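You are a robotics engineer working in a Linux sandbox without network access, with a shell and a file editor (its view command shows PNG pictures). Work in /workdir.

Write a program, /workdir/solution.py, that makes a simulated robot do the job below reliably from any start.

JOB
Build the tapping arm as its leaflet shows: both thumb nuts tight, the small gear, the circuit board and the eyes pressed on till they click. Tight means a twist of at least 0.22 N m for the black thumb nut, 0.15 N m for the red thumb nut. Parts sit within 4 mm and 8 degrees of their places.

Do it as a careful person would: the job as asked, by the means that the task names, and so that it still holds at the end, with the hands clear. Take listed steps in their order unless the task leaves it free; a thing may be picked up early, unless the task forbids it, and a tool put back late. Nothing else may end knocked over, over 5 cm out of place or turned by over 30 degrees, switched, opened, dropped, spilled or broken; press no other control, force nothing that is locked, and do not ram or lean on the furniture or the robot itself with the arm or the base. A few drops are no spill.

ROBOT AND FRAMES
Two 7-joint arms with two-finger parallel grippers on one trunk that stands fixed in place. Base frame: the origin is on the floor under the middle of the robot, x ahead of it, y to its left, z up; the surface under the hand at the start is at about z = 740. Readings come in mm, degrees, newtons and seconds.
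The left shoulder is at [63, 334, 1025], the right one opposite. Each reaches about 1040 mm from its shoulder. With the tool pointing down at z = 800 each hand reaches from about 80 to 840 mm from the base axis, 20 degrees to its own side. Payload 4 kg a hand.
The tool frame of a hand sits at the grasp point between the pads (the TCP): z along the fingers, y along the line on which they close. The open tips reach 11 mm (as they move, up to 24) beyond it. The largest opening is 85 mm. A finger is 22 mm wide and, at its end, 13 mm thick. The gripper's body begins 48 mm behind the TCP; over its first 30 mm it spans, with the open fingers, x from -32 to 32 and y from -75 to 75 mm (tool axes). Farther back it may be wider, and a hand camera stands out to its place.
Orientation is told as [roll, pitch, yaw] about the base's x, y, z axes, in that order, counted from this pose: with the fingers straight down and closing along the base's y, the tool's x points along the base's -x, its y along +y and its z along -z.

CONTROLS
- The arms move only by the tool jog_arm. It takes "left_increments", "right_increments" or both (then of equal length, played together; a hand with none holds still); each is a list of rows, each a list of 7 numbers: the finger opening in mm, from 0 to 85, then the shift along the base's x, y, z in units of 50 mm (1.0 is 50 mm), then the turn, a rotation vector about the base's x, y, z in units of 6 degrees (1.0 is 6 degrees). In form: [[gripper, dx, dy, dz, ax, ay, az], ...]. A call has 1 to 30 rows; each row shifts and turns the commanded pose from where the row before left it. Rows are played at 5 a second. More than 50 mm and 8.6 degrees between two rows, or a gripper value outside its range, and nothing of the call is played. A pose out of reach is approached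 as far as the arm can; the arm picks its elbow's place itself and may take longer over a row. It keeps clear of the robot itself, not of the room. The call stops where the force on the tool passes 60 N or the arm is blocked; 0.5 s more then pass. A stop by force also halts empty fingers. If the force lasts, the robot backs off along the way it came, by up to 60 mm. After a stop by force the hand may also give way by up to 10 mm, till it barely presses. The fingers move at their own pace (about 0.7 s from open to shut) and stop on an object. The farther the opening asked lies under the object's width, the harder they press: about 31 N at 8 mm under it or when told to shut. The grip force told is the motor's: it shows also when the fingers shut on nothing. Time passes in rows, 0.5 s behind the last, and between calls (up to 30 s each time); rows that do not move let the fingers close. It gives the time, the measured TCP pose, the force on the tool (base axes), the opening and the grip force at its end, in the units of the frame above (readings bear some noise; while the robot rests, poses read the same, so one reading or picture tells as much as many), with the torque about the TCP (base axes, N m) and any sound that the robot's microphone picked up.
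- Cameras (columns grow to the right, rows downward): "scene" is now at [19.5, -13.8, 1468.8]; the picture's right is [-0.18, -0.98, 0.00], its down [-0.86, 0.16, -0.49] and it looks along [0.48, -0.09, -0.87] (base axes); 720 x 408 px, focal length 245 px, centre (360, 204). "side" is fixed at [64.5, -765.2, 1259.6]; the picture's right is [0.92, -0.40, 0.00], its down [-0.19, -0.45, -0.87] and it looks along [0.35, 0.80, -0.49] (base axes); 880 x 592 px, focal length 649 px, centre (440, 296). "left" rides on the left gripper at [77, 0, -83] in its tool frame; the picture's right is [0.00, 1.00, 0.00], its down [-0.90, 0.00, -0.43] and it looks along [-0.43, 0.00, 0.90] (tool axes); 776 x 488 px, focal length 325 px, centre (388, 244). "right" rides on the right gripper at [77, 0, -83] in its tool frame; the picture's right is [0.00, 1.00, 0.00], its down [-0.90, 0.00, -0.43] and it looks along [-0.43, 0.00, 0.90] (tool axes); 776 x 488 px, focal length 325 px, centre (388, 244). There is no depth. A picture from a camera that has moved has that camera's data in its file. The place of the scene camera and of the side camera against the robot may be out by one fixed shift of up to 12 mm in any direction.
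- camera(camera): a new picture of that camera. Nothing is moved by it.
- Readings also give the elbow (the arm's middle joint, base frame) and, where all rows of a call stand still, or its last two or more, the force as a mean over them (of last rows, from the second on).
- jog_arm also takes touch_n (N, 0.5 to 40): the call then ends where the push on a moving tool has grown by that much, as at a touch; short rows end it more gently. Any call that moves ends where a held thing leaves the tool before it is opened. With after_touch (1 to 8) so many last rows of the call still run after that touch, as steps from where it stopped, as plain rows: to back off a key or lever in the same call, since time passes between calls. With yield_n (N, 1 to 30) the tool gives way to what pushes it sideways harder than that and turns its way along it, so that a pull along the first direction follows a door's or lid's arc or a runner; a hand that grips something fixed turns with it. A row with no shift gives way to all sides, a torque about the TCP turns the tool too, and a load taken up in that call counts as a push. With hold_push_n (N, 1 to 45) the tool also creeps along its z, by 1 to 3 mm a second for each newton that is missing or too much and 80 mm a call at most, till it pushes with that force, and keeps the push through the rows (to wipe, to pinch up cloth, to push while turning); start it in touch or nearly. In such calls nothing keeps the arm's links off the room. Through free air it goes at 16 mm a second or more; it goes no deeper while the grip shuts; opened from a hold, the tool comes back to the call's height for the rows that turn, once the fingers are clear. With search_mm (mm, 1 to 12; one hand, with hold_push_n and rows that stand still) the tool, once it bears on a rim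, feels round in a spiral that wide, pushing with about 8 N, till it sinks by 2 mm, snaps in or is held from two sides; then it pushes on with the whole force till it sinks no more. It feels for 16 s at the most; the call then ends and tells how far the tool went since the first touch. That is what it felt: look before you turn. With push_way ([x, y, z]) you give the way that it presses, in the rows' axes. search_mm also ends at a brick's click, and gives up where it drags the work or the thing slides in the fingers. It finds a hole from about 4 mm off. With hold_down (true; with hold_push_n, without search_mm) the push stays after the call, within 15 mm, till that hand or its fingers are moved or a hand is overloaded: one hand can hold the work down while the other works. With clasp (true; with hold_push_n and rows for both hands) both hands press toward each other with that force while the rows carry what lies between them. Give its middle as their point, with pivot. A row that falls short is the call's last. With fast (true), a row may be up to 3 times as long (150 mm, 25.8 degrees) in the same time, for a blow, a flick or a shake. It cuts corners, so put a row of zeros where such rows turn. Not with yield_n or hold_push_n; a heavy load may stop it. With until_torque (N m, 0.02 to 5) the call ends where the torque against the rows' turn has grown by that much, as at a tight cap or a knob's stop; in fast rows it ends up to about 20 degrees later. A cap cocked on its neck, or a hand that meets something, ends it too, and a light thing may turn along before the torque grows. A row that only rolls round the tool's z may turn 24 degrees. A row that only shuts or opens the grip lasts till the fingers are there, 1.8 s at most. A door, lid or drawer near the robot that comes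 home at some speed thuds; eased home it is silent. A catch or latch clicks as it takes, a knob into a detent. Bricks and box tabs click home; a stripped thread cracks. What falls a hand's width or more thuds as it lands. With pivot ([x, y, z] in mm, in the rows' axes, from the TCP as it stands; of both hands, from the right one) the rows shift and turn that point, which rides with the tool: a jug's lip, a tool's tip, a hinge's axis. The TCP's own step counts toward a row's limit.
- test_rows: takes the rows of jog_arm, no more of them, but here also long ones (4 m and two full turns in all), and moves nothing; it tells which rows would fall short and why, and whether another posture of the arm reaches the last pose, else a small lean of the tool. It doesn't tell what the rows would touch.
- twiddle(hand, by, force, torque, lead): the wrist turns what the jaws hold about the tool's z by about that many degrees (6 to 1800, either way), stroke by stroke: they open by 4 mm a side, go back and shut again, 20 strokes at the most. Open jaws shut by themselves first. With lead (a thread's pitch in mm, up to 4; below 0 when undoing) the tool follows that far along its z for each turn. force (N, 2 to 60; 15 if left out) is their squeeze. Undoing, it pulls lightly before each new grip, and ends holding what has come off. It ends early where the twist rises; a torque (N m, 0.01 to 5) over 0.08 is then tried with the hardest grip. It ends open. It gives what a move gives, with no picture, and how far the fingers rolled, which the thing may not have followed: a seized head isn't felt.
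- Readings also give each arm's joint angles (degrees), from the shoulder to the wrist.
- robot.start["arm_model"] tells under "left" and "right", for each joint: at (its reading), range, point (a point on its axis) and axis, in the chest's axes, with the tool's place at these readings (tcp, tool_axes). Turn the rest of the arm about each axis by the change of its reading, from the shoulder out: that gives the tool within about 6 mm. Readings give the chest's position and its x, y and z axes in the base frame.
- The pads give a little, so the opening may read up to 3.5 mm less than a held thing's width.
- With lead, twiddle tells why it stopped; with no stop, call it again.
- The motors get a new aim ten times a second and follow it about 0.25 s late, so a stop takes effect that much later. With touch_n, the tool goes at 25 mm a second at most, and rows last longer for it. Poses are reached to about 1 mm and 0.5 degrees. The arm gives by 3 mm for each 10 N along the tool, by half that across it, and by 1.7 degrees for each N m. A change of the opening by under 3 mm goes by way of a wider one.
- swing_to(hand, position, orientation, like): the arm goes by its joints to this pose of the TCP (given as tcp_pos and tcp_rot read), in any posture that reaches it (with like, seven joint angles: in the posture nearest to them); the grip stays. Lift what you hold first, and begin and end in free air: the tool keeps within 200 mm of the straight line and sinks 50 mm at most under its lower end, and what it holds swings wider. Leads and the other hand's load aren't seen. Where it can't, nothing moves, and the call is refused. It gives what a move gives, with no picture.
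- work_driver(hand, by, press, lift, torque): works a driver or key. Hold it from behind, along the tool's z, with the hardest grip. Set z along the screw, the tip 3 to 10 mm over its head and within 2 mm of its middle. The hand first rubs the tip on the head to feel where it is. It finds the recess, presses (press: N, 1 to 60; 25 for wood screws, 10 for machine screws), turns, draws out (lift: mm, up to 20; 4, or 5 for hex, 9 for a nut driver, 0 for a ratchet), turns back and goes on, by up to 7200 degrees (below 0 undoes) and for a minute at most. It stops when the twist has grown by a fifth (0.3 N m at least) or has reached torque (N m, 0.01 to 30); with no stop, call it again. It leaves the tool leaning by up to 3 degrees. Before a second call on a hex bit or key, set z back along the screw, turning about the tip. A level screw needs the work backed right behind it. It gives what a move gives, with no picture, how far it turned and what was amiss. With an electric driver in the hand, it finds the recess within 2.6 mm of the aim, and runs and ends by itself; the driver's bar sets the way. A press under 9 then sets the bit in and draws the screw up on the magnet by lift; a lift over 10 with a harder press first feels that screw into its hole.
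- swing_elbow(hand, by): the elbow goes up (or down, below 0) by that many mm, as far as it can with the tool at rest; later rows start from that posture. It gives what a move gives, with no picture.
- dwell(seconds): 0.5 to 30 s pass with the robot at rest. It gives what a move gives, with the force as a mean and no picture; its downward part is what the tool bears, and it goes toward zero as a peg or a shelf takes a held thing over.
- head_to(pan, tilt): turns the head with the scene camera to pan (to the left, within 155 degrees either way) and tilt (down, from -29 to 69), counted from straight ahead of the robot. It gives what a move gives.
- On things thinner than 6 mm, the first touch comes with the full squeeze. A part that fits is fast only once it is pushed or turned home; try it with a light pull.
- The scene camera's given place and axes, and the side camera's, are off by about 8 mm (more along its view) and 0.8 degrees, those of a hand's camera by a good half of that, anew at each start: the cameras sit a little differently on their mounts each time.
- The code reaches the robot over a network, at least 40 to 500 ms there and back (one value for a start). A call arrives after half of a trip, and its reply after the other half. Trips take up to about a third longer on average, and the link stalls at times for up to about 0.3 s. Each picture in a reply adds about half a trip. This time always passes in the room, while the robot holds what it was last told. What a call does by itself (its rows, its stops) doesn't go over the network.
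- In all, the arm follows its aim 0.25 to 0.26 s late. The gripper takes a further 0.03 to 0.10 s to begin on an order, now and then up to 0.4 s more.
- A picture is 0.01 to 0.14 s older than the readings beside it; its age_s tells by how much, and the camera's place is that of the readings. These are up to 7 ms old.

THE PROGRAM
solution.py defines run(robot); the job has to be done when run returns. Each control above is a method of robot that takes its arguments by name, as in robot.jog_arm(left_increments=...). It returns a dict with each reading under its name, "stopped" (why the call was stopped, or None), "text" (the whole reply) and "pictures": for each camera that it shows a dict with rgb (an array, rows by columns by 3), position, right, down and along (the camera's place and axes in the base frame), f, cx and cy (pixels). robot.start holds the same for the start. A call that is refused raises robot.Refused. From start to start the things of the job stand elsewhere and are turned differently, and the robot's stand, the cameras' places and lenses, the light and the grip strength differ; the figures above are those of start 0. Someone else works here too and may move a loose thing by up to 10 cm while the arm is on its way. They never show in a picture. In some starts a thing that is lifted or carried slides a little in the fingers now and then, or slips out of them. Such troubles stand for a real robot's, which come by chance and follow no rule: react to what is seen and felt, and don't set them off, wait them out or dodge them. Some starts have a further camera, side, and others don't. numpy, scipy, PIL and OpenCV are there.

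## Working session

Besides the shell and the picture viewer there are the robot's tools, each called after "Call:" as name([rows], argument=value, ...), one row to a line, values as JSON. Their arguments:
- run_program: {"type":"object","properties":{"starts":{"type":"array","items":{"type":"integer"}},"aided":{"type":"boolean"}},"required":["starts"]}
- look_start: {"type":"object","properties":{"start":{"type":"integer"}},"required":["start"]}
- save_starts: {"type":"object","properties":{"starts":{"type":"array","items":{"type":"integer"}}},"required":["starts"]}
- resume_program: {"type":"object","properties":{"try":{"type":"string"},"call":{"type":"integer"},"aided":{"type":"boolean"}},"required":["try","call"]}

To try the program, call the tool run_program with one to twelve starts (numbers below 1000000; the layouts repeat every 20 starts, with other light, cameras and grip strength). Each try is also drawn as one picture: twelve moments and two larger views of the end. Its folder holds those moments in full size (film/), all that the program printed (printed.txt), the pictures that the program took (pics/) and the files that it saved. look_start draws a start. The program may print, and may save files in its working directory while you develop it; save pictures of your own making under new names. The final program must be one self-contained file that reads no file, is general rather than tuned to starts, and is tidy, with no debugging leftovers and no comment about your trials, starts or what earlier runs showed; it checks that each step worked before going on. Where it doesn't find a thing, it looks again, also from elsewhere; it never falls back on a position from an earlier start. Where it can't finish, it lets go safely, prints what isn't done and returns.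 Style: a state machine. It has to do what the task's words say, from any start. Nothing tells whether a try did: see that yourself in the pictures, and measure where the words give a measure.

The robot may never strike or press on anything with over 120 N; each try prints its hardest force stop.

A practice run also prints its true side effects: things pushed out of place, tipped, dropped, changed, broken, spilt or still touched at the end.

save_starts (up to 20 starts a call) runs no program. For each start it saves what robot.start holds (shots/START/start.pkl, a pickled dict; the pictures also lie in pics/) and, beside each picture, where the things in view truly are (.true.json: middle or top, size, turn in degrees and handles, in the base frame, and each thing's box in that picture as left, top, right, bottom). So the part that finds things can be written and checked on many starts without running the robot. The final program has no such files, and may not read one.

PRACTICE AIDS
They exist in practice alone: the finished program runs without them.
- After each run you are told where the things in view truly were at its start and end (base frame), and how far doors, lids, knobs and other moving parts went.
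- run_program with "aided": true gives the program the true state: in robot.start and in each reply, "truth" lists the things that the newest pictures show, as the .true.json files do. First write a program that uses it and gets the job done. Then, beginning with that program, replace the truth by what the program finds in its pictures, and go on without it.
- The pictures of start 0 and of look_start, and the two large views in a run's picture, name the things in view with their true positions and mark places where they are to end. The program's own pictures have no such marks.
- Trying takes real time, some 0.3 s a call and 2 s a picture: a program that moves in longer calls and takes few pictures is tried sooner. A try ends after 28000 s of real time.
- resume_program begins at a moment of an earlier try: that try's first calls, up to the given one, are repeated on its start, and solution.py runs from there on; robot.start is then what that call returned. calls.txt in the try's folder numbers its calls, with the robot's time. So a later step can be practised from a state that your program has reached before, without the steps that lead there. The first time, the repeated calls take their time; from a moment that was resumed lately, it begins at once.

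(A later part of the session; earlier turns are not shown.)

```bash
cd /workdir && sed -n 1,260p src/60_job.py
```

```text
# --------------------------------------------------------------------------
# The job, as a state machine: each state is a method that returns the next
# --------------------------------------------------------------------------

# Places on the bench, from its near left corner, at which each hand looks.
SIGHTS = {"left": [(120, -130), (350, -90)], "right": [(120, -720), (360, -690)]}
PATIENCE = 40
FAINT, PLAIN = 0.6, 1.0  # The merits from which a fallen part is worth a closer look, and counts as found


class Setback(Exception):
    """Something did not go as planned; the job goes on from what is known."""


class Defeat(Exception):
    """The job cannot be finished."""


class Job:
    def __init__(self, robot):
        self.link, self.place = Link(robot), Workplace()
        self.arms = {side: Arm(self.link, side) for side in SIDES}
        self.cameras = {name: Camera(name) for name in ("scene", *SIDES)}
        # The part in work, its grasp, its pose in the jaws, where it came from, and where
        # it is to be set down if it does not go to its seat.
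        self.part = self.grasp = self.held = self.origin = self.spot = None
        # How many parts are on, the new attempts since the last of them, and those with the present grasp.
        self.done = self.attempts = self.misses = 0
        self.base_checked = self.beaten = False

    def run(self, state=None):
        state = state or self.prepare
        while state:
            try:
                state = self.enter(state)
            except Exception as trouble:
                print(f"{state.__name__}: {trouble}")
                self.attempts += 1
                if self.beaten or state == self.withdraw:
                    state = self.report if state == self.withdraw else self.withdraw
                elif isinstance(trouble, Defeat) or self.attempts > PATIENCE:
                    state = self.give_up
                else:
                    state = self.recover

    def enter(self, state):
        return state()

    # ---- Means that the states share

    @property
    def arm(self):
        return self.arms[self.grasp.side]

    def loaded(self, arm):
        return self.held is not None and arm is self.arm

    def check(self, stopped):
        if stopped:
            raise Setback(stopped)

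    def route(self, arm, goal, opening=0):
        load = apply(self.held, self.part.shape.bulk) if self.loaded(arm) else None
        relief = self.place.relief(self.part.pose) if self.loaded(arm) else self.place.relief()
        return find_route(arm.side, arm.stance, goal, relief, max(arm.width, opening), load)

    def follow(self, arm, goal, opening=None):
        """Takes a hand, and what it holds, along a clear route. False if there is none."""
        route = self.route(arm, goal, opening or 0)
        if route is None or not arm.reaches(route):
            return False
        if self.loaded(arm):
            self.check(arm.move(*route, pace=15, rest=1))
        else:
            self.check(arm.move(route[0]) or arm.move(*route[1:], opening=opening, rest=1))
        return True

    def travel(self, arm, goal, opening=None):
        """The same, with the other hand out of the way, and by way of the home posture if need be."""
        for other in self.arms.values():
            if other is not arm and goal is not PARKING[arm.side]:
                self.park(other)
        if (arm.wound_up and self.held is None) or not self.follow(arm, goal, opening):
            if not self.follow(arm, HOMES[arm.side]):
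                arm.shift((0, 0, max(0, 1000 - arm.stance[2])))
            self.check(arm.swing_home())
            if not self.follow(arm, goal, opening):
                raise Setback("there is no clear way")

    def park(self, arm):
        if not arm.parked:
            self.travel(arm, PARKING[arm.side])

    def look(self, arm):
        if self.held is not None:
            self.part.pose = self.arm.tool @ self.held
        picture = self.link.call("camera", camera=arm.side)["pictures"][arm.side]
        return View(self.cameras[arm.side], picture, arm.tool, arm.width)

    def look_at(self, arm, target, distance, twist=None, aside=0.0, eyes=()):
        """A list with a view of the target, empty if the hand cannot get one."""
        stances = viewpoints(arm.side, target, distance, self.place.relief(), [self.place.face], aside, eyes)
        if twist is not None:
            stances = stances[np.abs(twist_of(arm.side, stances) - twist) < 35]
        for stance in stances[:3]:
            if self.route(arm, stance, 85):
                self.travel(arm, stance, 85 if self.held is None else None)
                return [self.look(arm)]
        return []

    def arms_near(self, point):
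        """Both arms, the one that is better placed for that point first."""
        return sorted(self.arms.values(), key=lambda arm: -SIDES[arm.side] * point[1] - 150 * (not arm.parked))

    def look_round(self, target, distance, before=()):
        """Up to three views of the target, each from another side than all before it."""
        views = []
        for arm, _ in itertools.product(self.arms_near(target), range(3)):
            if len(views) < 3:
                views += self.look_at(arm, target, distance, eyes=[view.eye for view in [*before, *views]])
        return views

    # ---- States: getting to know the workplace

    def prepare(self):
        """Both hands go up, into an elbow-up posture and out of the head's view."""
        for side, arm in self.arms.items():
            arm.move(at_height(arm.stance, HOMES[side][2]), opening=85)
            self.check(arm.swing_home() or arm.move(PARKING[side]))
        return self.overview

    def overview(self):
        for aim in (None, (0, 55), (-20, 48), (20, 48)):
            if aim:
                self.link.call("head_to", pan=aim[0], tilt=aim[1])
            picture = self.link.call("camera", camera="scene")["pictures"]["scene"]
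            if self.place.read_overview(View(self.cameras["scene"], picture)):
                return self.survey
        raise Defeat("the base, the bench or the leaflet is not to be seen")

    def survey(self):
        """Each hand's camera is calibrated on the base; then the parts are looked for in all its pictures."""
        place, views = self.place, []
        for side, arm in self.arms.items():
            own = []
            for k, twist in enumerate((60, 120, 180, 180, 240, 300)[::SIDES[side]]):
                own += self.look_at(arm, apply(place.base, (0, 0, 25)), 270, twist, 90 * (-1) ** k)
            for x, y in SIGHTS[side]:
                own += self.look_at(arm, apply(place.bench, (x, y, 0)), 330)
            if not own or not place.calibrate(own):
                raise Setback(f"the {side} hand's camera did not find the base")
            views += own
        if not place.read_room(views):
            raise Setback("the leaflet or the bench was not found again")
        place.identify(views)
        return self.choose

    def search(self):
        """Looks for parts that have been moved round their last places, then for the needed one all over the bench."""
        place = self.place
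        for part in place.moved():
            lead, part.lead = part.lead, None
            for arm in self.arms_near(lead):
                for view in self.look_at(arm, lead, 280, aside=60) if part.pose is None else []:
                    place.review(view)
                    place.identify([view])
        for twist, side in itertools.product((None, 180), SIDES):
            for x, y in [(130, -400 + 100 * SIDES[side])] + SIGHTS[side]:
                if self.part.pose is not None or self.part.askew:
                    return self.choose
                for view in self.look_at(self.arms[side], apply(place.bench, (x, y, 0)), 280, twist):
                    place.identify([view])
        self.part.askew = self.part.pose is None
        return self.choose

    def inspect(self):
        """Looks for a part that may lie anyhow: from several sides, round where it was and then all over the bench."""
        part, place = self.part, self.place
        leads = [part.lead] if part.lead is not None else [np.r_[xy, TABLE] for xy in part.refuted[-1:]]
        others = list(apply(place.bench, [(x, y, 0) for x in (100, 300) for y in (-130, -400, -670)]))
        for centre in leads + sorted(others, key=lambda point: np.linalg.norm(point - (leads + others)[0])):
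            far = self.look_round(centre, 270)
            for view in far:
                place.review(view)
            if len(far) > 1 and place.locate(far, part, centre, 220) > FAINT:
                middle = apply(part.pose, part.shape.middle)
                near = self.look_round(middle, 190, far)
                if place.locate(far[:1] + near if len(near) > 2 else far + near, part, middle, 40) > PLAIN:
                    part.lead = None
                    place.settle(near or far, part, self.link.clicked)
                    return self.choose
            part.pose = None
        raise Defeat(f"the {part.name} is not to be found")

    # ---- States: fetching a part

    def choose(self):
        """Takes the leaflet's next part and plans how to carry it, if need be by way of a free spot."""
        place = self.place
        self.grasp, self.part = None, next((part for part in place.parts if not part.fitted), None)
        if self.part is None or self.beaten:
            return self.withdraw
        done = place.parts.index(self.part)
        self.attempts, self.done = 0 if done > self.done else self.attempts + 1, max(done, self.done)
        if self.attempts > PATIENCE:
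            raise Defeat(f"the {self.part.name} does not go on")
        part = self.part = next((part for part in place.parts if part.in_the_dark), self.part)
        if part.pose is None or place.moved():
            return self.inspect if part.pose is None and part.askew else self.search
        if not part.askew:
            self.grasp, self.spot = Planner(part, place.relief(part.pose), place.seat(part)).plan(place.bench)
        return self.approach if self.grasp else self.rescue

    def approach(self):
        """Looks at the part from just above it; it may have been moved meanwhile."""
        part, grasp, arm = self.part, self.grasp, self.arm
        self.travel(arm, grasp.pick + HOVER * UP, grasp.opening)
        view, before = self.look(arm), part.pose
        found = self.place.pinpoint(view, part)
        self.place.review(view)
        if not found or self.place.moved():
            raise Setback("a part is not where it was")
        turn_ = wrap(yaw_of(part.pose) - yaw_of(before), part.kind.period) if part.kind.period else 0.0
        if np.linalg.norm(part.pose[:2, 3] - before[:2, 3]) > 6 or abs(turn_) > 10:
            return self.choose
        grasp.pick = grip_stance(grasp.grip, part.pose, grasp.pick[3] + turn_, grasp.pick[4])
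        return self.take

    def rescue(self):
        """Goes for a part that lies askew or in a tight place, with any grip that the arm can carry through."""
        part, place = self.part, self.place
        part.askew = True
        for grasp, spot, onward in Rescuer(part, place.relief(part.pose), place.seat(part)).plans(place.bench, place.relief()):
            arm = self.arms[grasp.side]
            route = self.route(arm, grasp.pick, grasp.opening)
            if route and arm.reaches(route + onward):
                self.grasp, self.spot = grasp, spot
                self.travel(arm, grasp.pick + HOVER * UP, grasp.opening)
                return self.take
        part.lose(fallen=True)
        self.attempts += 7
        raise Setback(f"no hand can take the {part.name}")

    def take(self):
        part, grasp, arm = self.part, self.grasp, self.arm
        above = 40 if part.askew else min(part.shape.high[2] - grasp.grip.floor + 6, 30)
        self.check(arm.move(grasp.pick + (above + 10) * UP, pace=15) or arm.move(grasp.pick + above * UP, pace=5)
                   or arm.move(grasp.pick, pace=3, touch_n=5))
        arm.set_jaws(0)
        if not self.gripping():
            raise Setback(f"the jaws did not close on the {part.name}")
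        self.held, self.origin = centred(inverse(arm.tool) @ part.pose, grasp.grip), part.pose
        self.misses, self.base_checked = 0, False
        self.link.sounds.clear()
        return self.ease_out if part.askew else self.carry

    def gripping(self):
        return (-9 if self.part.askew else -4) < self.arm.width - self.grasp.grip.width < 4 and self.arm.width > 2
```

```bash
cd /workdir && sed -n 261,510p src/60_job.py
```

```text
    def ease_out(self):
        """What lay askew may be caught on something, so it is lifted by feel."""
        arm, start, points = self.arm, self.arm.stance, apply(self.part.pose, self.part.shape.bulk)
        rise = max(0, (self.place.relief(self.part.pose).heights(points, 3) - points[:, 2]).max()) + 10
        for _ in range(3):
            stopped = arm.move(start + rise * UP, pace=4, touch_n=6)
            if not stopped:
                return self.carry
            if arm.width < 2:
                raise Setback(stopped)
            if arm.force > 6:
                break
        arm.move(start, pace=3)
        self.held = None
        raise Setback(f"the {self.part.name} is caught")

    # ---- States: putting it on

    def goal(self):
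        return self.place.seat(self.part) if self.spot is None else self.spot

    def target(self):
        """The stance that brings the held part to its goal."""
        if self.part.askew and self.spot is not None:
            return self.grasp.place
        return delivery(self.part.kind, self.held, self.goal(), self.grasp.place[3])

    def gap(self):
        return self.arm.stance[2] - self.target()[2]

    def entry(self):
        return self.part.step.entry if self.spot is None else self.part.socket

    def carry(self):
        part = self.part
        if self.spot is None or not part.askew:
            stance = best_delivery(self.grasp, part.kind, self.held, self.goal(), self.place.relief(part.pose))
            if stance is not None:
                self.grasp.place = stance
            elif self.spot is None:
                return self.take_back
        self.travel(self.arm, self.target() + (self.entry() + ABOVE_ENTRY) * UP)
        return self.align if self.spot is None else self.set_down

    def take_back(self):
        """The part goes back to where it was, to be taken anew."""
        self.spot, self.grasp.place = self.origin, self.grasp.pick
        self.part.failures.append(self.grasp)
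        return self.carry

    def set_down(self):
        self.arm.shift((0, 0, -self.gap() - 5), pace=1.5, touch_n=3)
        if self.part.socket:
            self.sink(10)
        return self.release

    def measure(self):
        """Measures the part in the jaws, and its seat, in one picture. None if the base is not where it was."""
        part, place, arm = self.part, self.place, self.arm
        view = self.look(arm)
        place.track_held(view, part, arm.tool, self.grasp.grip)
        self.held = inverse(arm.tool) @ part.pose
        if not place.track_base(view) and not self.base_checked:
            return None
        if part.step.parent != "base":
            place.track_fitted(view, place.part(part.step.parent))
        return view

    def align(self):
        if self.measure() is None:
            return self.find_base
        self.check(self.arm.home_in(self.target() + (self.entry() + 4) * UP, touch_n=5))
        return self.lower

    def find_base(self):
        """Looks at the base from farther off."""
        self.rise(ABOVE_ENTRY + 50)
        for twist in (None, 100, 260):
            for view in self.look_at(self.arm, self.place.base[:3, 3], 330, twist):
                if self.place.find_base(view):
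                    self.base_checked = True
                    return self.carry
        raise Defeat("the base is not to be found")

    def sink(self, to_gap, leeway=2.5):
        """Goes down to that gap or till the part touches; where it stops short, it feels for the way in."""
        for feel in (True, True, False):
            self.arm.shift((0, 0, max(to_gap - 12, -4) - self.gap()), pace=1.5, touch_n=3)
            if self.gap() <= to_gap or self.link.clicked:
                return
            if feel:
                self.arm.push(6, search_mm=min(3 + 2 * max(self.misses, 0), 8))
        if self.gap() > to_gap + leeway:
            raise Setback(f"the {self.part.name} stopped {self.gap():.1f} mm short")

    def lower(self):
        self.link.sounds.clear()
        if self.part.name == "tapper":
            return self.thread_through
        self.sink(self.part.step.rest[1] + 1.5)
        return self.release if self.link.clicked else self.verify

    def thread_through(self):
        """The tapper goes into the forearm's hole, swings the forearm over the cup, and goes down into that."""
        arm = self.arm
        self.sink(48)
        error = apply(self.place.base, (*CUP, 0)) - (arm.tool @ self.held)[:3, 3]
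        self.check(arm.shift((*error[:2], 0), pace=1))
        self.sink(5, leeway=5)
        return self.verify

    def verify(self):
        """Before the jaws open: the part has to be seen at its seat."""
        part, step = self.part, self.part.step
        view = self.measure()
        if view is None:
            return self.find_base
        error = (part.pose - self.goal())[:3, 3] - (0, 0, np.clip(self.gap(), *step.rest))
        if np.linalg.norm(np.cross(error, unit(part.pose[:3, 3] - view.eye))) > (6 if part.name == "tapper" else 3.5):
            raise Setback(f"the {part.name} is not at its seat")
        return self.regrip if step.clicks or step.thread else self.release

    def regrip(self):
        """A part that has slid down between the pads is taken anew where it rests, before it is pressed or turned."""
        part, arm, grip = self.part, self.arm, self.grasp.grip
        slide = arm.stance[2] - grip_stance(grip, part.pose, *arm.stance[3:])[2]
        if slide > 3.5:
            arm.set_jaws(grip.width + PLAY_AT_PLACE)
            arm.shift((0, 0, 1 - slide), pace=1.5, touch_n=4)
            arm.set_jaws(0)
            self.held = inverse(arm.tool) @ part.pose
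        return self.press if part.step.clicks else self.tighten

    def press(self):
        for newtons in (6, 10, 14, 18, 22, 26):
            if not self.link.clicked:
                self.arm.push(newtons, rows=4, yield_n=3)
        self.arm.push(1)
        if not self.link.clicked:
            raise Setback(f"the {self.part.name} did not click")
        return self.release

    def tighten(self):
        """Turns the nut down till it is tight. One that binds early, or never takes, comes off again."""
        step, arm = self.part.step, self.arm
        needed, rolled, tight = 360 * step.thread / step.lead, 0.0, False
        for _ in range(10):
            if not tight and rolled < needed + 900:
                reply = self.link.call("twiddle", hand=arm.side, by=720, torque=step.torque, lead=step.lead)
                rolled += abs(reply["fingers rolled"])
                tight = "torque asked for" in (reply["stopped"] or "")
        if tight and (needed - rolled) * step.lead / 360 < 2.5:
            return self.release
        if tight:
            self.link.call("twiddle", hand=arm.side, by=-min(rolled + 360, 1800), lead=-step.lead)
        arm.set_jaws(0)
        raise Setback(f"the {step.name} did not take its thread")

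    def release(self):
        part, arm = self.part, self.arm
        arm.set_jaws(max(arm.width, self.grasp.grip.width + PLAY_AT_PLACE))
        if self.spot is None and part.step.clicks and not self.link.clicked:
            arm.set_jaws(0)
            raise Setback(f"the {part.name} came off again")
        part.pose, self.held = pose(self.goal()[:3, 3], yaw=yaw_of(arm.tool @ self.held)), None
        if self.spot is None:
            part.fitted, part.askew = True, False
        elif part.askew:
            part.lose(fallen=True)
        self.check(arm.shift((0, 0, HOVER), pace=12))
        return self.confirm if part.fitted else self.choose

    def confirm(self):
        """The part has to have stayed at its seat; it is looked at from other sides if that is in doubt.
        One that has clicked or is tight cannot have left it."""
        part, place, arm = self.part, self.place, self.arm
        for twist in (None, 180, 90, 270):
            for view in self.look_at(arm, part.pose[:3, 3], 200, twist) if twist else [self.look(arm)]:
                if (place.track_base(view) or place.find_base(view)) and place.track_fitted(view, part):
                    return self.choose
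        if part.step.clicks or part.step.thread:
            return self.choose
        part.lose(fallen=True)
        raise Setback(f"the {part.name} has not stayed at its seat")

    # ---- States: setbacks and the end

    def rise(self, above_entry):
        self.arm.shift((0, 0, max(0, self.entry() + above_entry - self.gap())), pace=8)

    def recover(self):
        """Gets the hand clear, and goes on with what it holds or begins the part anew."""
        if self.place.rough:
            return self.prepare if self.place.base is None else self.overview
        if self.grasp is None:
            return self.choose
        part, arm = self.part, self.arm
        if self.held is not None and arm.width > 2:
            self.rise(ABOVE_ENTRY)
            self.misses += 1
            return self.carry if self.misses <= (4 if part.name == "tapper" else 1) and self.gripping() else self.take_back
        if self.held is not None:
            part.pose, self.held = arm.tool @ self.held, None
            part.lose(fallen=True)
            arm.shift((0, 0, HOVER))
        else:
            part.failures.append(self.grasp)
            if part.askew and part.pose is not None:
                part.lose()
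            arm.set_jaws(max(arm.width, self.grasp.opening))
            arm.shift((0, 0, 30))
        return self.choose

    def give_up(self):
        self.beaten = True
        if self.held is None or self.arm.width < 2:
            return self.withdraw
        self.rise(ABOVE_ENTRY)
        return self.take_back

    def withdraw(self):
        """Both hands go clear; what one of them still holds is first lowered onto whatever is under it."""
        for arm in self.arms.values():
            if arm.opening == 0:
                if arm.width > 3:
                    arm.shift((0, 0, TABLE - arm.stance[2]), pace=3, touch_n=3)
                arm.set_jaws(arm.width + PLAY_AT_PLACE)
                arm.shift((0, 0, HOVER))
        self.held = None
        for arm in self.arms.values():
            self.park(arm)
        return self.report

    def report(self):
        missing = [part.name for part in self.place.parts if not part.fitted]
        print("Not done: " + ", ".join(missing) if missing else "The tapping arm is built.")


def run(robot):
    Job(robot).run()
```

```bash
cd /workdir && cat src/55_colour.py src/57_fallen.py
```

```text
# --------------------------------------------------------------------------
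# Finding shapes by their colours. A tint is (log red/green, log blue/green,
# log brightness), counted from that of the bench's wood.
# --------------------------------------------------------------------------

USUAL_WOOD, COLOURLESS = np.array([0.28, -0.46]), np.array([-0.15, 0.26])
# The hue's direction from colourless, its tolerance, and the strength from which it counts.
HUES = {"red": (-10, 18, 0.45), "orange": (-54, 11, 0.6), "yellow": (-80, 12, 0.55), "brass": (-75, 12, 0.52),
        "green": (-135, 22, 0.3), "teal": (178, 20, 0.3), "blue": (118, 24, 0.22), "purple": (60, 20, 0.3),
        "brown": (-50, 16, 0.38), "wood": (-65, 15, 0.235)}


def ramp(values, zero, one):
    return np.clip((values - zero) / (one - zero), 0, 1)


def tints(rgb):
    red, green, blue = cv2.split(np.log(cv2.GaussianBlur(rgb.astype(np.float32), (0, 0), 0.6) + 4))
    return np.dstack([red - green, blue - green, (red + green + blue) / 3])


def learn_wood(views, around, reach):
    """Takes the camera's tint of wood from the bench round a place."""
    steps = np.linspace(-reach, reach, 60)
    points = np.array([(around[0] + x, around[1] + y, TABLE) for x in steps for y in steps])
    found = []
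    for view in views:
        pixels = view.project(points)
        found.append(tints(view.rgb)[tuple(np.rint(pixels[view.shows(pixels)]).astype(int).T[::-1])])
    found, wood = np.vstack(found), USUAL_WOOD
    for tolerance in (0.14, 0.1, 0.08, 0.08):
        alike = found[np.linalg.norm(found[:, :2] - wood[:2], axis=1) < tolerance]
        if len(alike) < 30:
            return False
        wood = np.median(alike[alike[:, 2] >= np.percentile(alike[:, 2], 20)], 0)
    views[0].camera.wood = wood
    return True


def likenesses(rgb, wood):
    """Each colour's name, and how much each pixel looks like it (0 to 1)."""
    tint = tints(rgb) - np.float32(wood + [*COLOURLESS, 0])
    hue, strength, light = np.degrees(np.arctan2(tint[..., 1], tint[..., 0])), np.hypot(tint[..., 0], tint[..., 1]), tint[..., 2]
    for name, (middle, tolerance, least) in HUES.items():
        like = ramp(np.abs(wrap(hue - middle)), 1.5 * tolerance, 0.7 * tolerance) * ramp(strength, 0.8 * least, 1.2 * least)
        if name == "wood":
            like *= ramp(light, -0.7, -0.3)
            yield "paper", 1 - like
        yield name, like
    yield "black", ramp(light, 0.15, -0.55) * ramp(strength + 0.25 * np.minimum(light + 0.8, 0), 0.3, 0.17)
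    yield "steel", ramp(strength, 0.65, 0.45)
    yield "white", ramp(strength, 0.25, 0.14) * ramp(light, -0.8, -0.3)
    yield "grey", ramp(strength, 0.25, 0.14) * ramp(light, -1.3, -0.8) * ramp(light, 0.25, 0.05)


def painted_probes(view, shape, T, others):
    """Points on and round the shape's outline in the view. Gives (colour, points, weight) for each
    of its colours and, with a weight below zero, for the rim in which its main colour has to end."""
    corners = [apply(T, solid.corners) for solid in shape.solids]
    to_camera = inverse(view.pose)
    if apply(to_camera, np.vstack(corners))[:, 2].min() < 25:
        return []
    pixels = [view.pixels(apply(to_camera, c)) for c in corners]
    low, high = np.vstack(pixels).min(0), np.vstack(pixels).max(0)
    pitch = max(0.7, math.sqrt(np.prod(high - low)) / 22)
    low, size = low - 6 * pitch, np.minimum((high - low) / pitch + 13, 200).astype(int)
    colours = list(dict.fromkeys(solid.colour for solid in shape.solids))
    fine = np.zeros(4 * size[::-1], np.uint8)
    for k in np.argsort([c[:, 2].max() for c in corners]):
        fill(fine, (pixels[k] - low) * 4 / pitch, 1 + colours.index(shape.solids[k].colour))
    label = fine[::4, ::4].copy()
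    gap = cv2.distanceTransform((fine == 0).astype(np.uint8), cv2.DIST_L2, 3)[::4, ::4] / 4 - 1 / pitch
    label[(gap > 0) & (gap <= 3)] = 255
    cells = np.argwhere(label)
    points = view.on_level(low + pitch * cells[:, ::-1], apply(T, shape.solids[0].centre)[2])
    label, free = label[tuple(cells.T)], ~hidden(points, view.eye, others)
    shares = np.sqrt(np.bincount(label, minlength=256)[1:len(colours) + 1])
    groups = [(k + 1, colour, share) for k, (colour, share) in enumerate(zip(colours, shares / shares.sum()))]
    return [(colour, points[(label == k) & free], share / (label == k).sum())
            for k, colour, share in groups + [(255, colours[0], -1.0)] if (label == k).any()]


def border_probes(view, shape, T, others):
    """The like for a large flat sheet: points just within and just beyond its border."""
    points, _, outward = along_outline(shape.solids[0].outline(), 0, 15)
    free = ~hidden(apply(T, points), view.eye, others)
    return [(shape.solids[0].colour, apply(T, np.vstack([(points - side * gap * outward)[free] for gap in (2, 6, 13)])),
             side / (3 * len(points))) for side in (1, -1)]


def sample(image, pixels):
    return cv2.remap(image, pixels.astype(np.float32), None, cv2.INTER_LINEAR) / np.float32(255)


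def agreement(views, shape, T, shifts, others, probes):
    """For each shift of the shape: how well the colours agree, and the share that is in sight."""
    gain, seen = np.zeros((2, len(shifts))), np.zeros((2, len(shifts)))
    for view in views:
        to_camera = inverse(view.pose)
        moves = (shifts @ to_camera[:3, :3].T).astype(np.float32)[:, None]
        for colour, points, weight in probes(view, shape, T, others):
            if len(points):
                pixels = view.pixels(apply(to_camera, points).astype(np.float32) + moves)
                gain[int(weight < 0)] += weight * sample(view.colours[colour], pixels).sum(1)
                seen[int(weight < 0)] += abs(weight) * sample(view.open, pixels).sum(1)
    return (gain / np.maximum(seen, 0.4)).sum(0), seen[0]


def verdict(views, shape, T, others=()):
    """The agreement of colours with the shape just there, and the share of it that is in sight."""
    score, seen = agreement(views, shape, T, np.zeros((1, 3)), others, painted_probes)
    return score[0], seen[0]


def turned(T, angle):
    return pose(T[:3, 3], pose(yaw=angle)[:3, :3] @ T[:3, :3])


def match(views, shape, guess, reach, swing, others=(), depth=False, probes=painted_probes):
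    """The best agreement of colours within `reach` mm and `swing` degrees of the guess, and its
    pose. With `depth` the shape may also come nearer to the camera or go farther from it."""
    step = min(15.0, 400 / shape.radius)
    grid = np.array([(x, y, 0) for x in np.linspace(-1, 1, 9) for y in np.linspace(-1, 1, 9)])
    if depth:
        grid = np.vstack([grid + k * unit(views[0].eye - guess[:3, 3]) for k in (0, -0.3, 0.3, -0.6, 0.6)])
    while True:
        options, count = [], math.ceil(swing / step - 0.01)
        for angle in step * np.arange(-count, count + 1):
            scores, _ = agreement(views, shape, turned(guess, angle), reach * grid, others, probes)
            options.append((scores.max(), shifted(turned(guess, angle), reach * grid[scores.argmax()])))
        score, guess = max(options, key=lambda option: option[0])
        if reach < 4:
            return score, guess
        reach, swing, step = reach / 3, min(swing, 0.8 * step), step / 2.5


def patches(views, shape, z, low, high, count, screens=()):
    """Places at height z, between two corners, where the shape's main colour stands out most."""
    main = shape.solids[0]
    cell = main.half[:2].min() / 3
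    xs, ys = (np.arange(a, b, cell) for a, b in zip(low, high))
    grid = np.stack(np.broadcast_arrays(xs[:, None], ys, z + main.centre[2] + main.half[2] / 2), -1)
    plan, seen = np.zeros((2, len(xs), len(ys)), np.float32)
    for view in views:
        pixels, free = view.project(grid), np.ones_like(view.open)
        for screen, T in screens:
            corners = apply(inverse(view.pose) @ T, screen.corners)
            fill(free, view.pixels(corners), 0)
        plan += sample(view.colours[main.colour] * free, pixels)
        seen += sample(view.open * free, pixels)
    plan /= np.maximum(seen, 1)
    wide = shape.radius / cell + 1
    steps = np.arange(-int(wide) - 3, int(wide) + 4)
    far = np.hypot(steps[:, None], steps)
    core, rim = np.exp(-far / 3) * (far < wide - 1), (far > wide) & (far < wide + 3)
    standing_out = cv2.filter2D(plan, -1, core / core.sum() - 1.6 * rim / rim.sum(), borderType=cv2.BORDER_REPLICATE)
    places = []
    while len(places) < count and standing_out.max() > 0.08:
        i, j = np.unravel_index(standing_out.argmax(), plan.shape)
        places.append(pose((xs[i], ys[j], z)))
        cv2.circle(standing_out, (int(j), int(i)), int(1.5 * wide), 0, -1)
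    return places


def best_views(views, shape, T, others, count):
    """The views that show the place most fully and from nearest."""
    merits = [verdict([view], shape, T, others)[1] for view in views]
    order = np.argsort([-merit * (1 - np.linalg.norm(view.eye - T[:3, 3]) / 2000) for merit, view in zip(merits, views)])
    return [views[k] for k in order[:count] if merits[k] > 0.3]


# --------------------------------------------------------------------------
# Finding a part that has fallen, and may lie anyhow and on anything
# --------------------------------------------------------------------------

SHADES = ("white", "black", "steel", "grey", "paper")


def blurred(image, pixels):
    return cv2.GaussianBlur(np.float32(image), (0, 0), pixels)


def render(view, bodies, bench):
    """For each pixel the depth of the known bodies, and the name of their colour."""
    ground = view.on_level(np.stack(np.meshgrid(*(np.arange(0, n, 2) for n in view.size)), -1) + 0.5, TABLE)
    on_bench = BENCH.distance(apply(inverse(bench), ground)) < 1
    colours, share = np.where(on_bench, "wood", "paper").astype("U6"), np.zeros(on_bench.shape)
    for shape, T in bodies:
        for solid in shape.solids:
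            pixels = np.clip(view.project(apply(T, solid.corners)) / 2, 0, view.size / 2).astype(int)
            window = tuple(slice(a, b + 1) for a, b in zip(pixels.min(0)[::-1], pixels.max(0)[::-1]))
            points = apply(inverse(T), ground[window].reshape(-1, 3))
            covered = solid.covers(points, apply(inverse(T), view.eye)).reshape(share[window].shape)
            colours[window][covered > share[window]] = solid.colour
            share[window] = np.maximum(share[window], covered)
    depth = np.float32(apply(inverse(view.pose), ground)[..., 2] * (1 - share))
    return [image.repeat(2, 0).repeat(2, 1)[:view.size[1], :view.size[0]] for image in (depth, colours)]


class Clues:
    """The colours and the edges in a view that the known bodies do not account for."""

    def __init__(self, view, shape, bodies, bench):
        self.view, self.shape, self.to_camera = view, shape, np.float32(inverse(view.pose))
        depth, expected = render(view, bodies, bench)
        self.depth = np.ascontiguousarray(depth)
        edges = self.strange_edges(bodies, expected)
        self.edges = {blur: blurred(edges, blur) * blur * 2.5 for blur in (3, 1.5)}
        self.colours = self.strange_colours(expected, blurred(np.linalg.norm(edges, axis=2), 7))

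    def strange_edges(self, bodies, expected):
        """At each pixel on an edge, twice the edge's angle as a vector."""
        view = self.view
        across, down = (np.float32(slope) / 32 for slope in view.slopes)
        way = (across + 1j * down) ** 2
        steep, way = np.sqrt(np.abs(way).sum(2)), way.sum(2)
        free = np.uint8((cv2.Canny(*view.slopes, 50, 80) > 0) & (cv2.erode(view.open, np.ones((7, 7))) > 0) & (expected != "paper"))
        way = free * ramp(steep, 1.5, 5) * way / np.maximum(np.abs(way), 1e-6)
        known = np.zeros(way.shape, np.uint8)
        for shape, T in bodies:
            for pixel in view.project(apply(T, visible_edges(view, shape, T, [body for body in bodies if body[1] is not T])[0])):
                cv2.circle(known, np.rint(pixel).astype(int), 2, 1, -1)
        return np.dstack([way.real, way.imag]) * (1 - 0.8 * known[..., None])

    def strange_colours(self, expected, busy):
        """For each colour of the shape, how much each pixel speaks for it. On the plate, white
        is told by being lighter and black by being busy with edges."""
        view, plate = self.view, (expected == "grey") & (self.view.open > 0)
        tint = tints(view.rgb) - np.float32(view.camera.wood + [*COLOURLESS, 0])
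        colourless = ramp(np.hypot(tint[..., 0], tint[..., 1]), 0.3, 0.17)
        light = tint[..., 2] - (np.median(tint[plate, 2]) if plate.any() else 0)
        light -= blurred(np.clip(light, -0.4, 0.05) * plate, 20) / np.maximum(blurred(plate, 20), 0.05)
        on_plate = {"white": 0.2 + 0.8 * ramp(light, 0.1, 0.4),
                    "black": (0.3 + 0.5 * ramp(busy, 0.02, 0.09)) * ramp(light, 0.45, 0.2)}
        maps = {}
        for colour in dict.fromkeys(solid.colour for solid in self.shape.solids):
            like = colourless if colour == "steel" else view.colours[colour] / 255
            if colour in on_plate:
                like = np.where(plate, on_plate[colour] * colourless, like)
            same = SHADES if colour == "steel" else (colour, "steel", "paper") if colour in SHADES else (colour,)
            accounted = cv2.dilate(np.uint8(np.isin(expected, same)), np.ones((7, 7)))
            maps[colour] = np.float32(np.minimum(1.6 * like - 0.6, 1.0 - accounted) * (view.open > 0))
        return maps

    def read(self, image, local):
        """The image's values at points (camera frame, two axes of them), and which of them are not hidden."""
        pixels = self.view.pixels(local)
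        in_front = local[..., 2] < cv2.remap(self.depth, pixels, None, cv2.INTER_NEAREST) + 4
        return cv2.remap(image, pixels, None, cv2.INTER_LINEAR), in_front

    def votes(self, grid):
        """How much of the shape's main colour shows round each point of the grid."""
        main = self.shape.solids[0]
        blur = 0.5 * np.median(main.half) * self.view.focal / np.linalg.norm(self.view.eye - grid.mean((0, 1)))
        return np.multiply(*self.read(blurred(np.maximum(self.colours[main.colour], 0), blur),
                                      np.float32(apply(self.to_camera, grid))))

    def merits(self, poses, distance, blur):
        """How well each pose of the shape suits the colours, and the edges. Seen from that
        distance, a shape that suits them fully gets about 1 for each."""
        T = self.to_camera @ np.float32(poses)
        axes, place = T[:, :3, :3].transpose(0, 2, 1).copy(), T[:, None, :3, 3]
        eye = -(place @ T[:, :3, :3])[:, 0]
        points, normals, colours = self.shape.surface
        by_colour = 0
        for colour in np.unique(colours):
            local = points[colours == colour] @ axes + place
            area = np.maximum(unit(eye) @ normals[colours == colour].T, 0) * (distance / local[..., 2]) ** 2
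            by_colour += (np.multiply(*self.read(self.colours[colour], local)) * area).sum(1) * 4 / len(points)
        points, tangents, *faces, round_ = self.shape.wires
        one, other = (eye @ normals.T > (normals * points).sum(1) for normals in faces)
        seen = np.where(round_, one ^ other, one | other)
        local, along = points @ axes + place, tangents @ axes
        x, y = (along[..., k] * local[..., 2] - local[..., k] * along[..., 2] for k in (0, 1))
        way, in_front = self.read(self.edges[blur], local)
        agree = (way[..., 0] * (y * y - x * x) - way[..., 1] * 2 * x * y) / (x * x + y * y + (0.3 * distance) ** 2)
        length = (x * x + y * y) / (x * x + y * y + (0.3 * distance) ** 2)
        return by_colour, (np.clip(agree, -0.3, 1) * (seen & in_front)).sum(1) / np.maximum((seen * length).sum(1), 1) * 0.9


class Hunt:
    """The search of several views for one shape among the known bodies."""

    chance = np.random.default_rng(0)

    def __init__(self, views, shape, place):
        self.shape, self.bench = shape, place.bench
        self.relief, self.floor = Relief(place.things()), Relief([(PLATE_ONLY, place.base)])
        self.clues = [Clues(view, shape, place.screens(), place.bench) for view in views]
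        points, _, colours = shape.surface
        self.pivot = points[colours == shape.solids[0].colour].mean(0)
        self.stride = (2 + shape.radius / 12) * np.array([1, 1, 1.6])

    def heaps(self, around, reach, count):
        """The middles of the places near `around` where the views agree on the shape's main colour."""
        steps, size = np.arange(-reach, reach + 1, 4.0), np.linalg.norm(self.shape.high - self.shape.low) / 2
        plan = np.stack(np.meshgrid(around[0] + steps, around[1] + steps), -1).reshape(-1, 2)
        grid = np.stack([np.c_[plan, np.full(len(plan), z)] for z in TABLE + np.arange(5, 112, 5)])
        votes = np.prod([each.votes(grid) + 0.15 for each in self.clues], 0) ** (1 / len(self.clues)) - 0.15
        votes[grid[..., 2] > np.maximum(self.relief.heights(grid, 20), TABLE) + min(size, 45)] = 0
        votes[:, (np.abs(plan - self.bench[:2, 3] - (BENCH_DEPTH / 2, -440)) > (BENCH_DEPTH / 2, 440)).any(1)] = 0
        grid, votes, found = grid[votes > 0.05], votes[votes > 0.05], []
        while len(found) < count and len(votes):
            middle = peak = grid[votes.argmax()]
            for _ in range(4):
                near = np.linalg.norm(grid - middle, axis=1) < size
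                middle = np.average(grid[near], 0, votes[near] ** 4)
            found.append((votes.max(), middle))
            keep = ~near & (np.linalg.norm(grid - peak, axis=1) > size)
            grid, votes = grid[keep], votes[keep]
        return [middle for strength, middle in found if strength > 0.3 * found[0][0]]

    def gaps(self, poses):
        """How far the shape in each pose floats above all else, and how deep it is sunk into bench or plate."""
        points = np.vstack([self.shape.corners[::3], self.shape.surface[0][::5]])
        points = points @ poses[:, :3, :3].transpose(0, 2, 1) + poses[:, None, :3, 3]
        return ((points[..., 2] - np.maximum(self.relief.heights(points, 2), TABLE)).min(1),
                (np.maximum(self.floor.heights(points, 0), TABLE) - points[..., 2]).max(1))

    def merits(self, poses, blur):
        """How well each pose suits the views, and the weight of things."""
        middle, (afloat, sunk) = np.median(poses[:, :3, 3], 0), self.gaps(poses)
        found = [each.merits(poses, np.linalg.norm(each.view.eye - middle), blur) for each in self.clues]
        return [1, 2.5] @ np.mean(found, 0) - 0.05 * (np.clip(sunk - 1, 0, 10) + np.maximum(afloat - 1.5, 0))

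    def scattered(self, middle):
        """Random poses that have the shape's main colour about at the middle; most of them rest on something."""
        chance, count = self.chance, 3600
        tilts = chance.choice([0, 0, 90, 90, 180], count) + chance.normal(size=count) * chance.choice([2, 20, 45], count)
        spins = chance.uniform(0, 360, (2, count))
        spins[1, ::2] -= spins[1, ::2] % 90
        poses = np.tile(np.eye(4), (count, 1, 1))
        poses[:, :3, :3] = Rotation.from_euler("ZYZ", np.c_[spins[0], tilts, spins[1]], degrees=True).as_matrix()
        poses[:, :3, 3] = middle + self.stride * chance.normal(size=(count, 3)) - poses[:, :3, :3] @ self.pivot
        afloat, sunk = self.gaps(poses)
        poses[:, 2, 3] += (np.maximum(sunk, 0) - np.maximum(afloat, 0)) * (chance.random(count) < 0.7)
        return poses

    def improved(self, poses, spread=1.0):
        """The best merit and pose that come of these by ever smaller random steps, and by turning
        them over, while ever fewer of them are kept."""
        scores, turnovers = self.merits(poses, 3), turn(np.vstack([180 * np.eye(3), [[90, 0, 0], [-90, 0, 0]]]))
        for k, (spread, kept) in enumerate(zip(np.geomspace(spread, 0.1, 20), np.geomspace(140, 12, 20).astype(int))):
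            poses = poses[np.argsort(-scores)[:kept], None].repeat(14, 1)
            tries = spread * self.chance.normal(size=(len(poses), 14, 6)) * (self.chance.random((len(poses), 14, 6)) < 0.5)
            tries[:, :6 if k % 4 == 3 else 1] = 0
            places = poses[..., :3, :] @ [*self.pivot, 1] + self.stride * tries[..., :3]
            axes = turn(14 * tries[..., 3:].reshape(-1, 3)).reshape(-1, 14, 3, 3) @ poses[..., :3, :3]
            if k % 4 == 3:
                axes[:, 1:6] = axes[:, 1:6] @ turnovers
            poses[..., :3, :3], poses[..., :3, 3] = axes, places - axes @ self.pivot
            scores = self.merits(poses.reshape(-1, 4, 4), 3 if spread > 0.3 else 1.5).reshape(-1, 14)
            poses, scores = poses[np.arange(len(poses)), scores.argmax(1)], scores.max(1)
        return scores.max(), poses[scores.argmax()]
```

```bash
cd /workdir && cat dev/hook.py dev/mk.py dev/x30.py dev/t48.py dev/ds.py
```

```text
# ---- dev hook
import pickle,time,base64
np.set_printoptions(precision=1,suppress=True,linewidth=200)
_N={'arm base':'base','blue motor':'motor','yellow battery':'battery','orange spacer':'spacer','big white gear':'big gear','teal upper arm':'upper arm','brass ring':'ring','white forearm':'forearm','purple tapper':'tapper','small red gear':'small gear','green circuit board':'board','black thumb nut':'black nut','red thumb nut':'red nut','googly eye':'eye'}
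_L=dict(n=0,truth=[],log=[],job=None,state='')
_call=Link.call
_print=print; _log=open('log.txt','w',buffering=1)
def print(*a):
    _print(*a,file=_log)
    if isinstance(a[0],str) and not a[0].startswith('  '): _print(_L['n'],*[str(x)[:110] for x in a])
def _c(self,control,**k):
    _L['n']+=1
    r=_call(self,control,**k)
    if control=='camera':
        _L['truth']=r.get('truth') or []; j=_L['job']
        pickle.dump(dict(pic=r['pictures'][k['camera']],side=k['camera'],truth=_L['truth'],state=_L['state'],snap=_snap(j),tool={s:a.tool for s,a in j.arms.items()},width={s:a.width for s,a in j.arms.items()}),open('v%03d.pkl'%_L['n'],'wb'))
    st=r.get('stopped'); h=r.get('heard')
    if control=='swing_to' and _L['n']>6 or control=='test_rows' and 'short' in r['text']: print('    >',_L['n'],control,r['text'][-200:] if control=='test_rows' else '',_L['job'].link.readings['left_joint angles'],_L['job'].link.readings['right_joint angles'])
    if control=='twiddle': print('    >',_L['n'],'twiddle',{k:v for k,v in r.items() if 'roll' in k or 'stroke' in k},st or '',h or '')
    elif st or h: print('    >',_L['n'],control,'TOUCH' if st and 'changed by as much' in st else 'SEARCHED' if st and 'sank and bears' in st else (st or '')[:250],h or '')
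    return r
Link.call=_c
def _snap(j):
    p=j.place; g=j.grasp
    return dict(bench=p.bench,leaflet=p.leaflet,base=p.base,block=p.block,rough=p.rough,parts=[{k:v for k,v in q.__dict__.items() if k not in('step','kind','shape','failures')} for q in p.parts],
      cams={n:(c.mount,c.wood) for n,c in j.cameras.items()},part=p.parts.index(j.part) if j.part else None,opening={s:a.opening for s,a in j.arms.items()},
      grasp=g and (g.cost,g.side,j.part.kind.grips.index(g.grip) if j.part and g.grip in j.part.kind.grips else dict(g.grip.__dict__),g.pick,g.place),
      rest={k:v for k,v in j.__dict__.items() if k not in('link','place','arms','cameras','part','grasp')})
def _restore(j,d):
    p=j.place
    for k in('bench','leaflet','base','block','rough'): setattr(p,k,d[k])
    for q,x in zip(p.parts,d['parts']): q.__dict__.update({k:v for k,v in x.items() if k not in('socket','foot')})
    for n,(m,w) in d['cams'].items(): j.cameras[n].mount,j.cameras[n].wood=m,w
    j.part=None if d['part'] is None else p.parts[d['part']]; j.__dict__.update(d['rest'])
    for s,o in d['opening'].items(): j.arms[s].opening=o
    if d['grasp'] and j.part: g=d['grasp']; j.grasp=Grasp(g[0],g[1],Grip(**g[2]) if isinstance(g[2],dict) else j.part.kind.grips[g[2]],g[3],g[4])
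def _err(name,T):
    c=[t for t in _L['truth'] if _N.get(t['name'])==name and 'centre' in t]
    if T is None or not c: return f'{name}:-'
    sh=BASE if name=='base' else KINDS[name].shape; m=apply(T,sh.middle)
    t=min(c,key=lambda t:np.linalg.norm(m-t['centre'])); per=360 if name=='base' else KINDS[name].period
    return f"{name}:{m-t['centre']}"+(' y%.1f'%wrap(yaw_of(T)-t.get('yaw',0),per) if per else '')+(' t%.0f/%s'%(tilt_of(T),t.get('tilt')) if tilt_of(T)>1.5 or t.get('tilt') else '')
_fit=fit_edges
def fit_edges(*a,**k):
    f=_fit(*a,**k); n=next((n for n,x in KINDS.items() if x.shape is a[1]),'base')
    _L.setdefault('sup',{}); _L['sup'][n]=max(_L['sup'].get(n,0),f.support); return f
_loc=Workplace.locate
def _l(self,*a):
    m=_loc(self,*a); _L.setdefault('m',[]).append(m); return m
Workplace.locate=_l
_enter=Job.enter
def _e(self,state):
    n=state.__name__; _L.update(job=self,state=n,sup={}); n0=_L['n']; t=time.process_time()
    pickle.dump((n,_snap(self)),open('s%03d.pkl'%n0,'wb'))
    try: return _enter(self,state)
    except (Setback,Defeat): raise
    except Exception:
        import traceback; _print(traceback.format_exc(),file=_log); raise
    finally:
        p=self.part; x=''; c0=_L['n']
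        if n=='survey': x=' '.join(f'{s}{c.mount[:3,3]}' for s,c in self.cameras.items())+' '+_err('base',self.place.base)+' missing '+str([q.name for q in self.place.parts if q.pose is None])
        if n=='choose' and p and self.grasp: x=f'== {p.name} {self.grasp.side} {self.grasp.cost:.1f} w{self.grasp.grip.width:.0f} lean {self.grasp.pick[4]:.0f}'+(f' via {self.spot[:2,3]}' if self.spot is not None else '')
        if n in('approach','align','confirm','verify') and p: x=_err(p.name,p.pose)
        if n in('align','confirm'): x+=' '+_err('base',self.place.base)
        if n=='align' and p.step.parent!='base': x+=' '+_err(p.step.parent,self.place.part(p.step.parent).pose)
        if n=='take': x='w%.1f'%self.arm.width
        if n=='inspect' and p: x=_err(p.name,p.pose)+(' SEAT' if p.fitted else ' askew' if p.askew else ' UP')+' m'+' '.join('%.2f'%m for m in _L.pop('m',[])); _L['sup']={}
        if n=='rescue' and self.grasp: g=self.grasp; x=f'{g.side} {g.cost:.1f} w{g.grip.width:.0f} lean {g.pick[4]:.0f}>{g.place[4]:.0f} '+('direct' if self.spot is None else f'tilt {tilt_of(p.pose):.0f}>{tilt_of(self.spot):.0f}')
        if n in('lower','press','tighten','thread_through') and self.held is not None: x='gap %.1f F%s'%(self.gap(),np.array(self.arm.reading('ft_force')))
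        if n not in('carry','prepare','release','regrip','recover') and not(n=='choose' and not x): print(n0,n,x,' '.join('%s=%.2f'%(k[:3],v) for k,v in _L['sup'].items()),'[%.0fs]'%(time.process_time()-t) if time.process_time()-t>4 else '')
Job.enter=_e
RESUME=None
def run(robot):
    j=Job(robot); _L['job']=j
    if RESUME:
        _L['n']=RESUME[0]; n,d=pickle.loads(base64.b64decode(RESUME[1])); _restore(j,d); j.run(getattr(j,RESUME[2] or n))
    else: j.run()
    import resource; print('  END clock',j.link.readings.get('clock'),'calls',_L['n'],'cpu',time.process_time(),'MB',resource.getrusage(0).ru_maxrss//1024)
"""python dev/mk.py [dev | resume RUN CALL [state]] -> solution.py"""
import sys,glob,os,base64
s=''.join(open(f).read() for f in sorted(glob.glob('src/*.py')))
if len(sys.argv)>1:
    h=open('dev/hook.py').read()
    if sys.argv[1]=='resume':
        c=int(sys.argv[3]); h=h.replace('RESUME=None','RESUME=%r'%((c,base64.b64encode(open(f'runs/{sys.argv[2]}/s{c:03d}.pkl','rb').read()).decode(),(sys.argv+[None])[4]),))
    if os.environ.get('X'): h+='\n'+open(os.environ['X']).read()
    s+='\n\n'+h
open('solution.py','w').write(s); compile(s,'solution.py','exec'); print(len(s.splitlines()),'lines')
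# dataset of fallen parts: lets go of parts on their way, and looks at them
_seat=Workplace.seat
def _nominal(self,part):
    if part.step.parent=='base' or self.part(part.step.parent).fitted: return _seat(self,part)
    return _nominal(self,self.part(part.step.parent))@part.step.seat
Workplace.seat=_nominal
_relief=Workplace.relief
def _rel(self,*without):
    r=_relief(self,*without)
    if not _L.get('plain'):
        for c,rad in _L.get('extra',[]):
            r.patches.append((c[2]+rad,circle(rad,c[:2])))
        r.patches.sort(key=lambda p:p[0])
    return r
Workplace.relief=_rel
class DJob(Job):
    def setup(self):
        self.rng=np.random.default_rng(int(abs(sum(self.link.readings['left_tcp_pos'])+sum(self.link.readings['right_joint angles']))*10))
        self.K=int(self.rng.choice([0,0,2,4,6,7,9,10,11,12])); self.gone=[]; print('K',self.K)
    def choose(self):
        place=self.place
        if self.beaten: return self.withdraw
        left=[k for k,p in enumerate(place.parts) if not p.fitted and k not in self.gone]
        if not left: return self.withdraw
        if left[0]<self.K and not self.gone: return Job.choose(self)
        self.grasp,self.part,self.spot=None,place.parts[left[0]],None; part=self.part; self.setbacks=0
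        for p in place.parts: p.lead=None
        if part.pose is not None and len(part.failures)<2:
            _L['plain']=1; self.grasp=Planner(part,place.relief(part.pose,*[place.parts[k].pose for k in self.gone]),place.seat(part)).best(part.pose,place.seat(part)) ; _L['plain']=0
        if self.grasp is None: self.gone.append(left[0]); return self.choose
        return self.approach
    def carry(self):
        k=self.place.parts.index(self.part)
        if k<self.K and not self.gone: return Job.carry(self)
        arm=self.arm; rng=self.rng; goal=self.target()+(self.entry()+ABOVE_ENTRY)*UP
        for up in (0,15,30,50,80):
            route=self.route(arm,goal+up*UP)
            if route: break
        if not route or not arm.reaches(route): self.gone.append(k); arm.set_jaws(arm.width+10); self.held=None; arm.shift((0,0,60)); return self.choose
        self.check(arm.move(route[0]))
        rows=arm.rows(arm.waypoints(route[1:],40)); wide=min(85,arm.width+12)
        if rng.random()<(0.6 if not self.gone else 0.15):
            rows+=[[0,*rng.normal(0,1.5,2)/50,-rng.uniform(0,10)/50,0,0,0]]+arm.still(1); n=len(rows); how='seat'
        else: n=int(len(rows)*rng.uniform(.3,1)); how='way'
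        rows=rows[:n]+[[wide]+list(r[1:]) for r in (rows+arm.still(3))[n:n+3]]
        arm.play(rows); arm.opening=wide; self.how=how
        return self.record
    def recover(self):
        if self.held is not None and self.arm.width<3: self.how='real'; return self.record
        return Job.recover(self)
    def record(self):
        arm,part,place=self.arm,self.part,self.place; k=place.parts.index(part)
        lead=apply(arm.tool@self.held,part.shape.middle); self.held=None; part.pose=None; self.gone.append(k); arm.shift((0,0,70))
        def where(near):
            c=[t for t in _L['truth'] if _N.get(t['name'])==part.name and 'centre' in t and all(q.pose is None or np.linalg.norm(apply(q.pose,q.shape.middle)-t['centre'])>5 for q in place.parts if q.name==part.name)]
            return min(c,key=lambda t:np.linalg.norm(near-t['centre'])) if c else None
        _L['extra']=_L.get('extra',[])+[(np.r_[lead[:2],800],40)]
        seen=[]; self.look_at(arm,np.r_[lead[:2],TABLE+15],280); seen.append(_L['n']); t=where(lead)
        if t is None: self.link.call('camera',camera='scene'); t=where(lead)
        _L['extra'].pop()
        if t is None: print('LOST',part.name); return self.choose
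        c=np.array(t['centre'],float); _L['extra'].append((c,min(np.linalg.norm(part.shape.high-part.shape.low)/2,30)))
        for twist in (70,145,215,290):
            try:
                if self.look_at(arm,c+self.rng.normal(0,8,3),210,twist): seen.append(_L['n'])
            except Setback as e: print('  no view',e)
        t=where(c) or t
        print(f"DROP {part.name} {self.how} h{lead[2]-TABLE:.0f} d{np.linalg.norm((c-lead)[:2]):.0f} at{apply(inverse(place.base),t['centre'])} t{t.get('tilt',0)}")
        pickle.dump(dict(k=k,lead=lead,truth=t,views=seen,how=self.how,gone=list(self.gone)),open('d%02d.pkl'%k,'wb'))
        return self.choose
def _snap2(j,f=_snap):
    d=f(j); d['rest']={k:v for k,v in d['rest'].items() if k!='rng'}; return d
_snap=_snap2
_print0=_print
def print(*a):
    _print0(*a,file=_log)
    if isinstance(a[0],str) and a[0][:4] in('DROP','LOST','K'): _print0(*a)
def run(robot):
    j=DJob(robot); _L['job']=j; j.setup(); j.run()
exec(open('dev/ds.py').read())
C=cases(); a=sys.argv[1:]
for i in (range(int(a[0][1]),len(C),2) if a[0][0]=='h' else map(int,a)):
    d=C[i]; f=f'/tmp/est_{d["run"]}_{d["k"]}.pkl'
    if not os.path.exists(f): continue
    j,v,_=view(d['run'],d['views'][-1]); P=j.place; part=P.parts[d['k']]; part.pose,part.askew,fitted=load(f); t0=time.time()
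    if fitted or not part.askew: continue
    for q in P.parts:
        if q.pose is None and q.name=='tapper': q.pose=pose((0,900,740))
        if not q.fitted and q.name in('upper arm','forearm') and part.name=='tapper': q.pose=P.seat(q)
    try: seat=P.seat(part)
    except Exception: seat=P.base
    out=[]; t00=tilt_of(part.pose)
    for rnd in range(4):
        x=next(Rescuer(part,P.relief(part.pose),seat).plans(P.bench,P.relief()),None)
        if x is None: out.append('NONE'); break
        g,spot,route=x
        out.append(f'{g.side[0]}{g.cost:.1f} w{g.grip.width:.0f}+{g.play:.0f} l{g.pick[4]:.0f}>{g.place[4]:.0f} '+('direct' if spot is None else f't{tilt_of(spot):.0f}'))
        if spot is None: break
        t=tilt_of(spot); t=min(t,180-t) if part.kind.two_sided else t
        if t<(34 if part.name in('motor','spacer') else 52 if part.name in('battery','eye') else 62): break
        goal=116 if part.name=='upper arm' else 87 if part.name=='tapper' else 90 if t<110 else 180
        ax=unit(np.cross([0,0,1],spot[:3,2])); R=turn(ax*(goal-tilt_of(spot)))@spot[:3,:3]; m=apply(spot,part.shape.middle)
        T=pose(m-R@part.shape.middle,R); T[2,3]+=740-apply(T,part.shape.corners)[:,2].min(); part.pose=T
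    print(i,part.name,'t%.0f'%t00,' | '.join(out),'%.0fs'%(time.time()-t0),flush=True)
exec(open('dev/r.py').read())
def cases(pat='019_start*'):
    out=[]
    for f in sorted(glob.glob(f'runs/{pat}/d[0-9]*.pkl')):
        d=load(f); d['run']=f.split('/')[1]; d['name']=STEPS[d['k']].name; d['views']=[c for c in d['views'] if os.path.exists(f"runs/{d['run']}/v{c:03d}.pkl")]
        if d['truth']['centre'][2]>700: out.append(d)
    return out
def scene(d):
    j,v,_=view(d['run'],d['views'][-1]); vs=[]
    for c in d['views']:
        x=load(f"runs/{d['run']}/v{c:03d}.pkl"); vs.append(View(j.cameras[x['side']],x['pic'],x['tool'][x['side']],x['width'][x['side']]))
    return j,vs
```

```bash
cd /workdir && cp -r src dev/src_ctx6 && python dev/mk.py dev
```

```text
2397 lines
```

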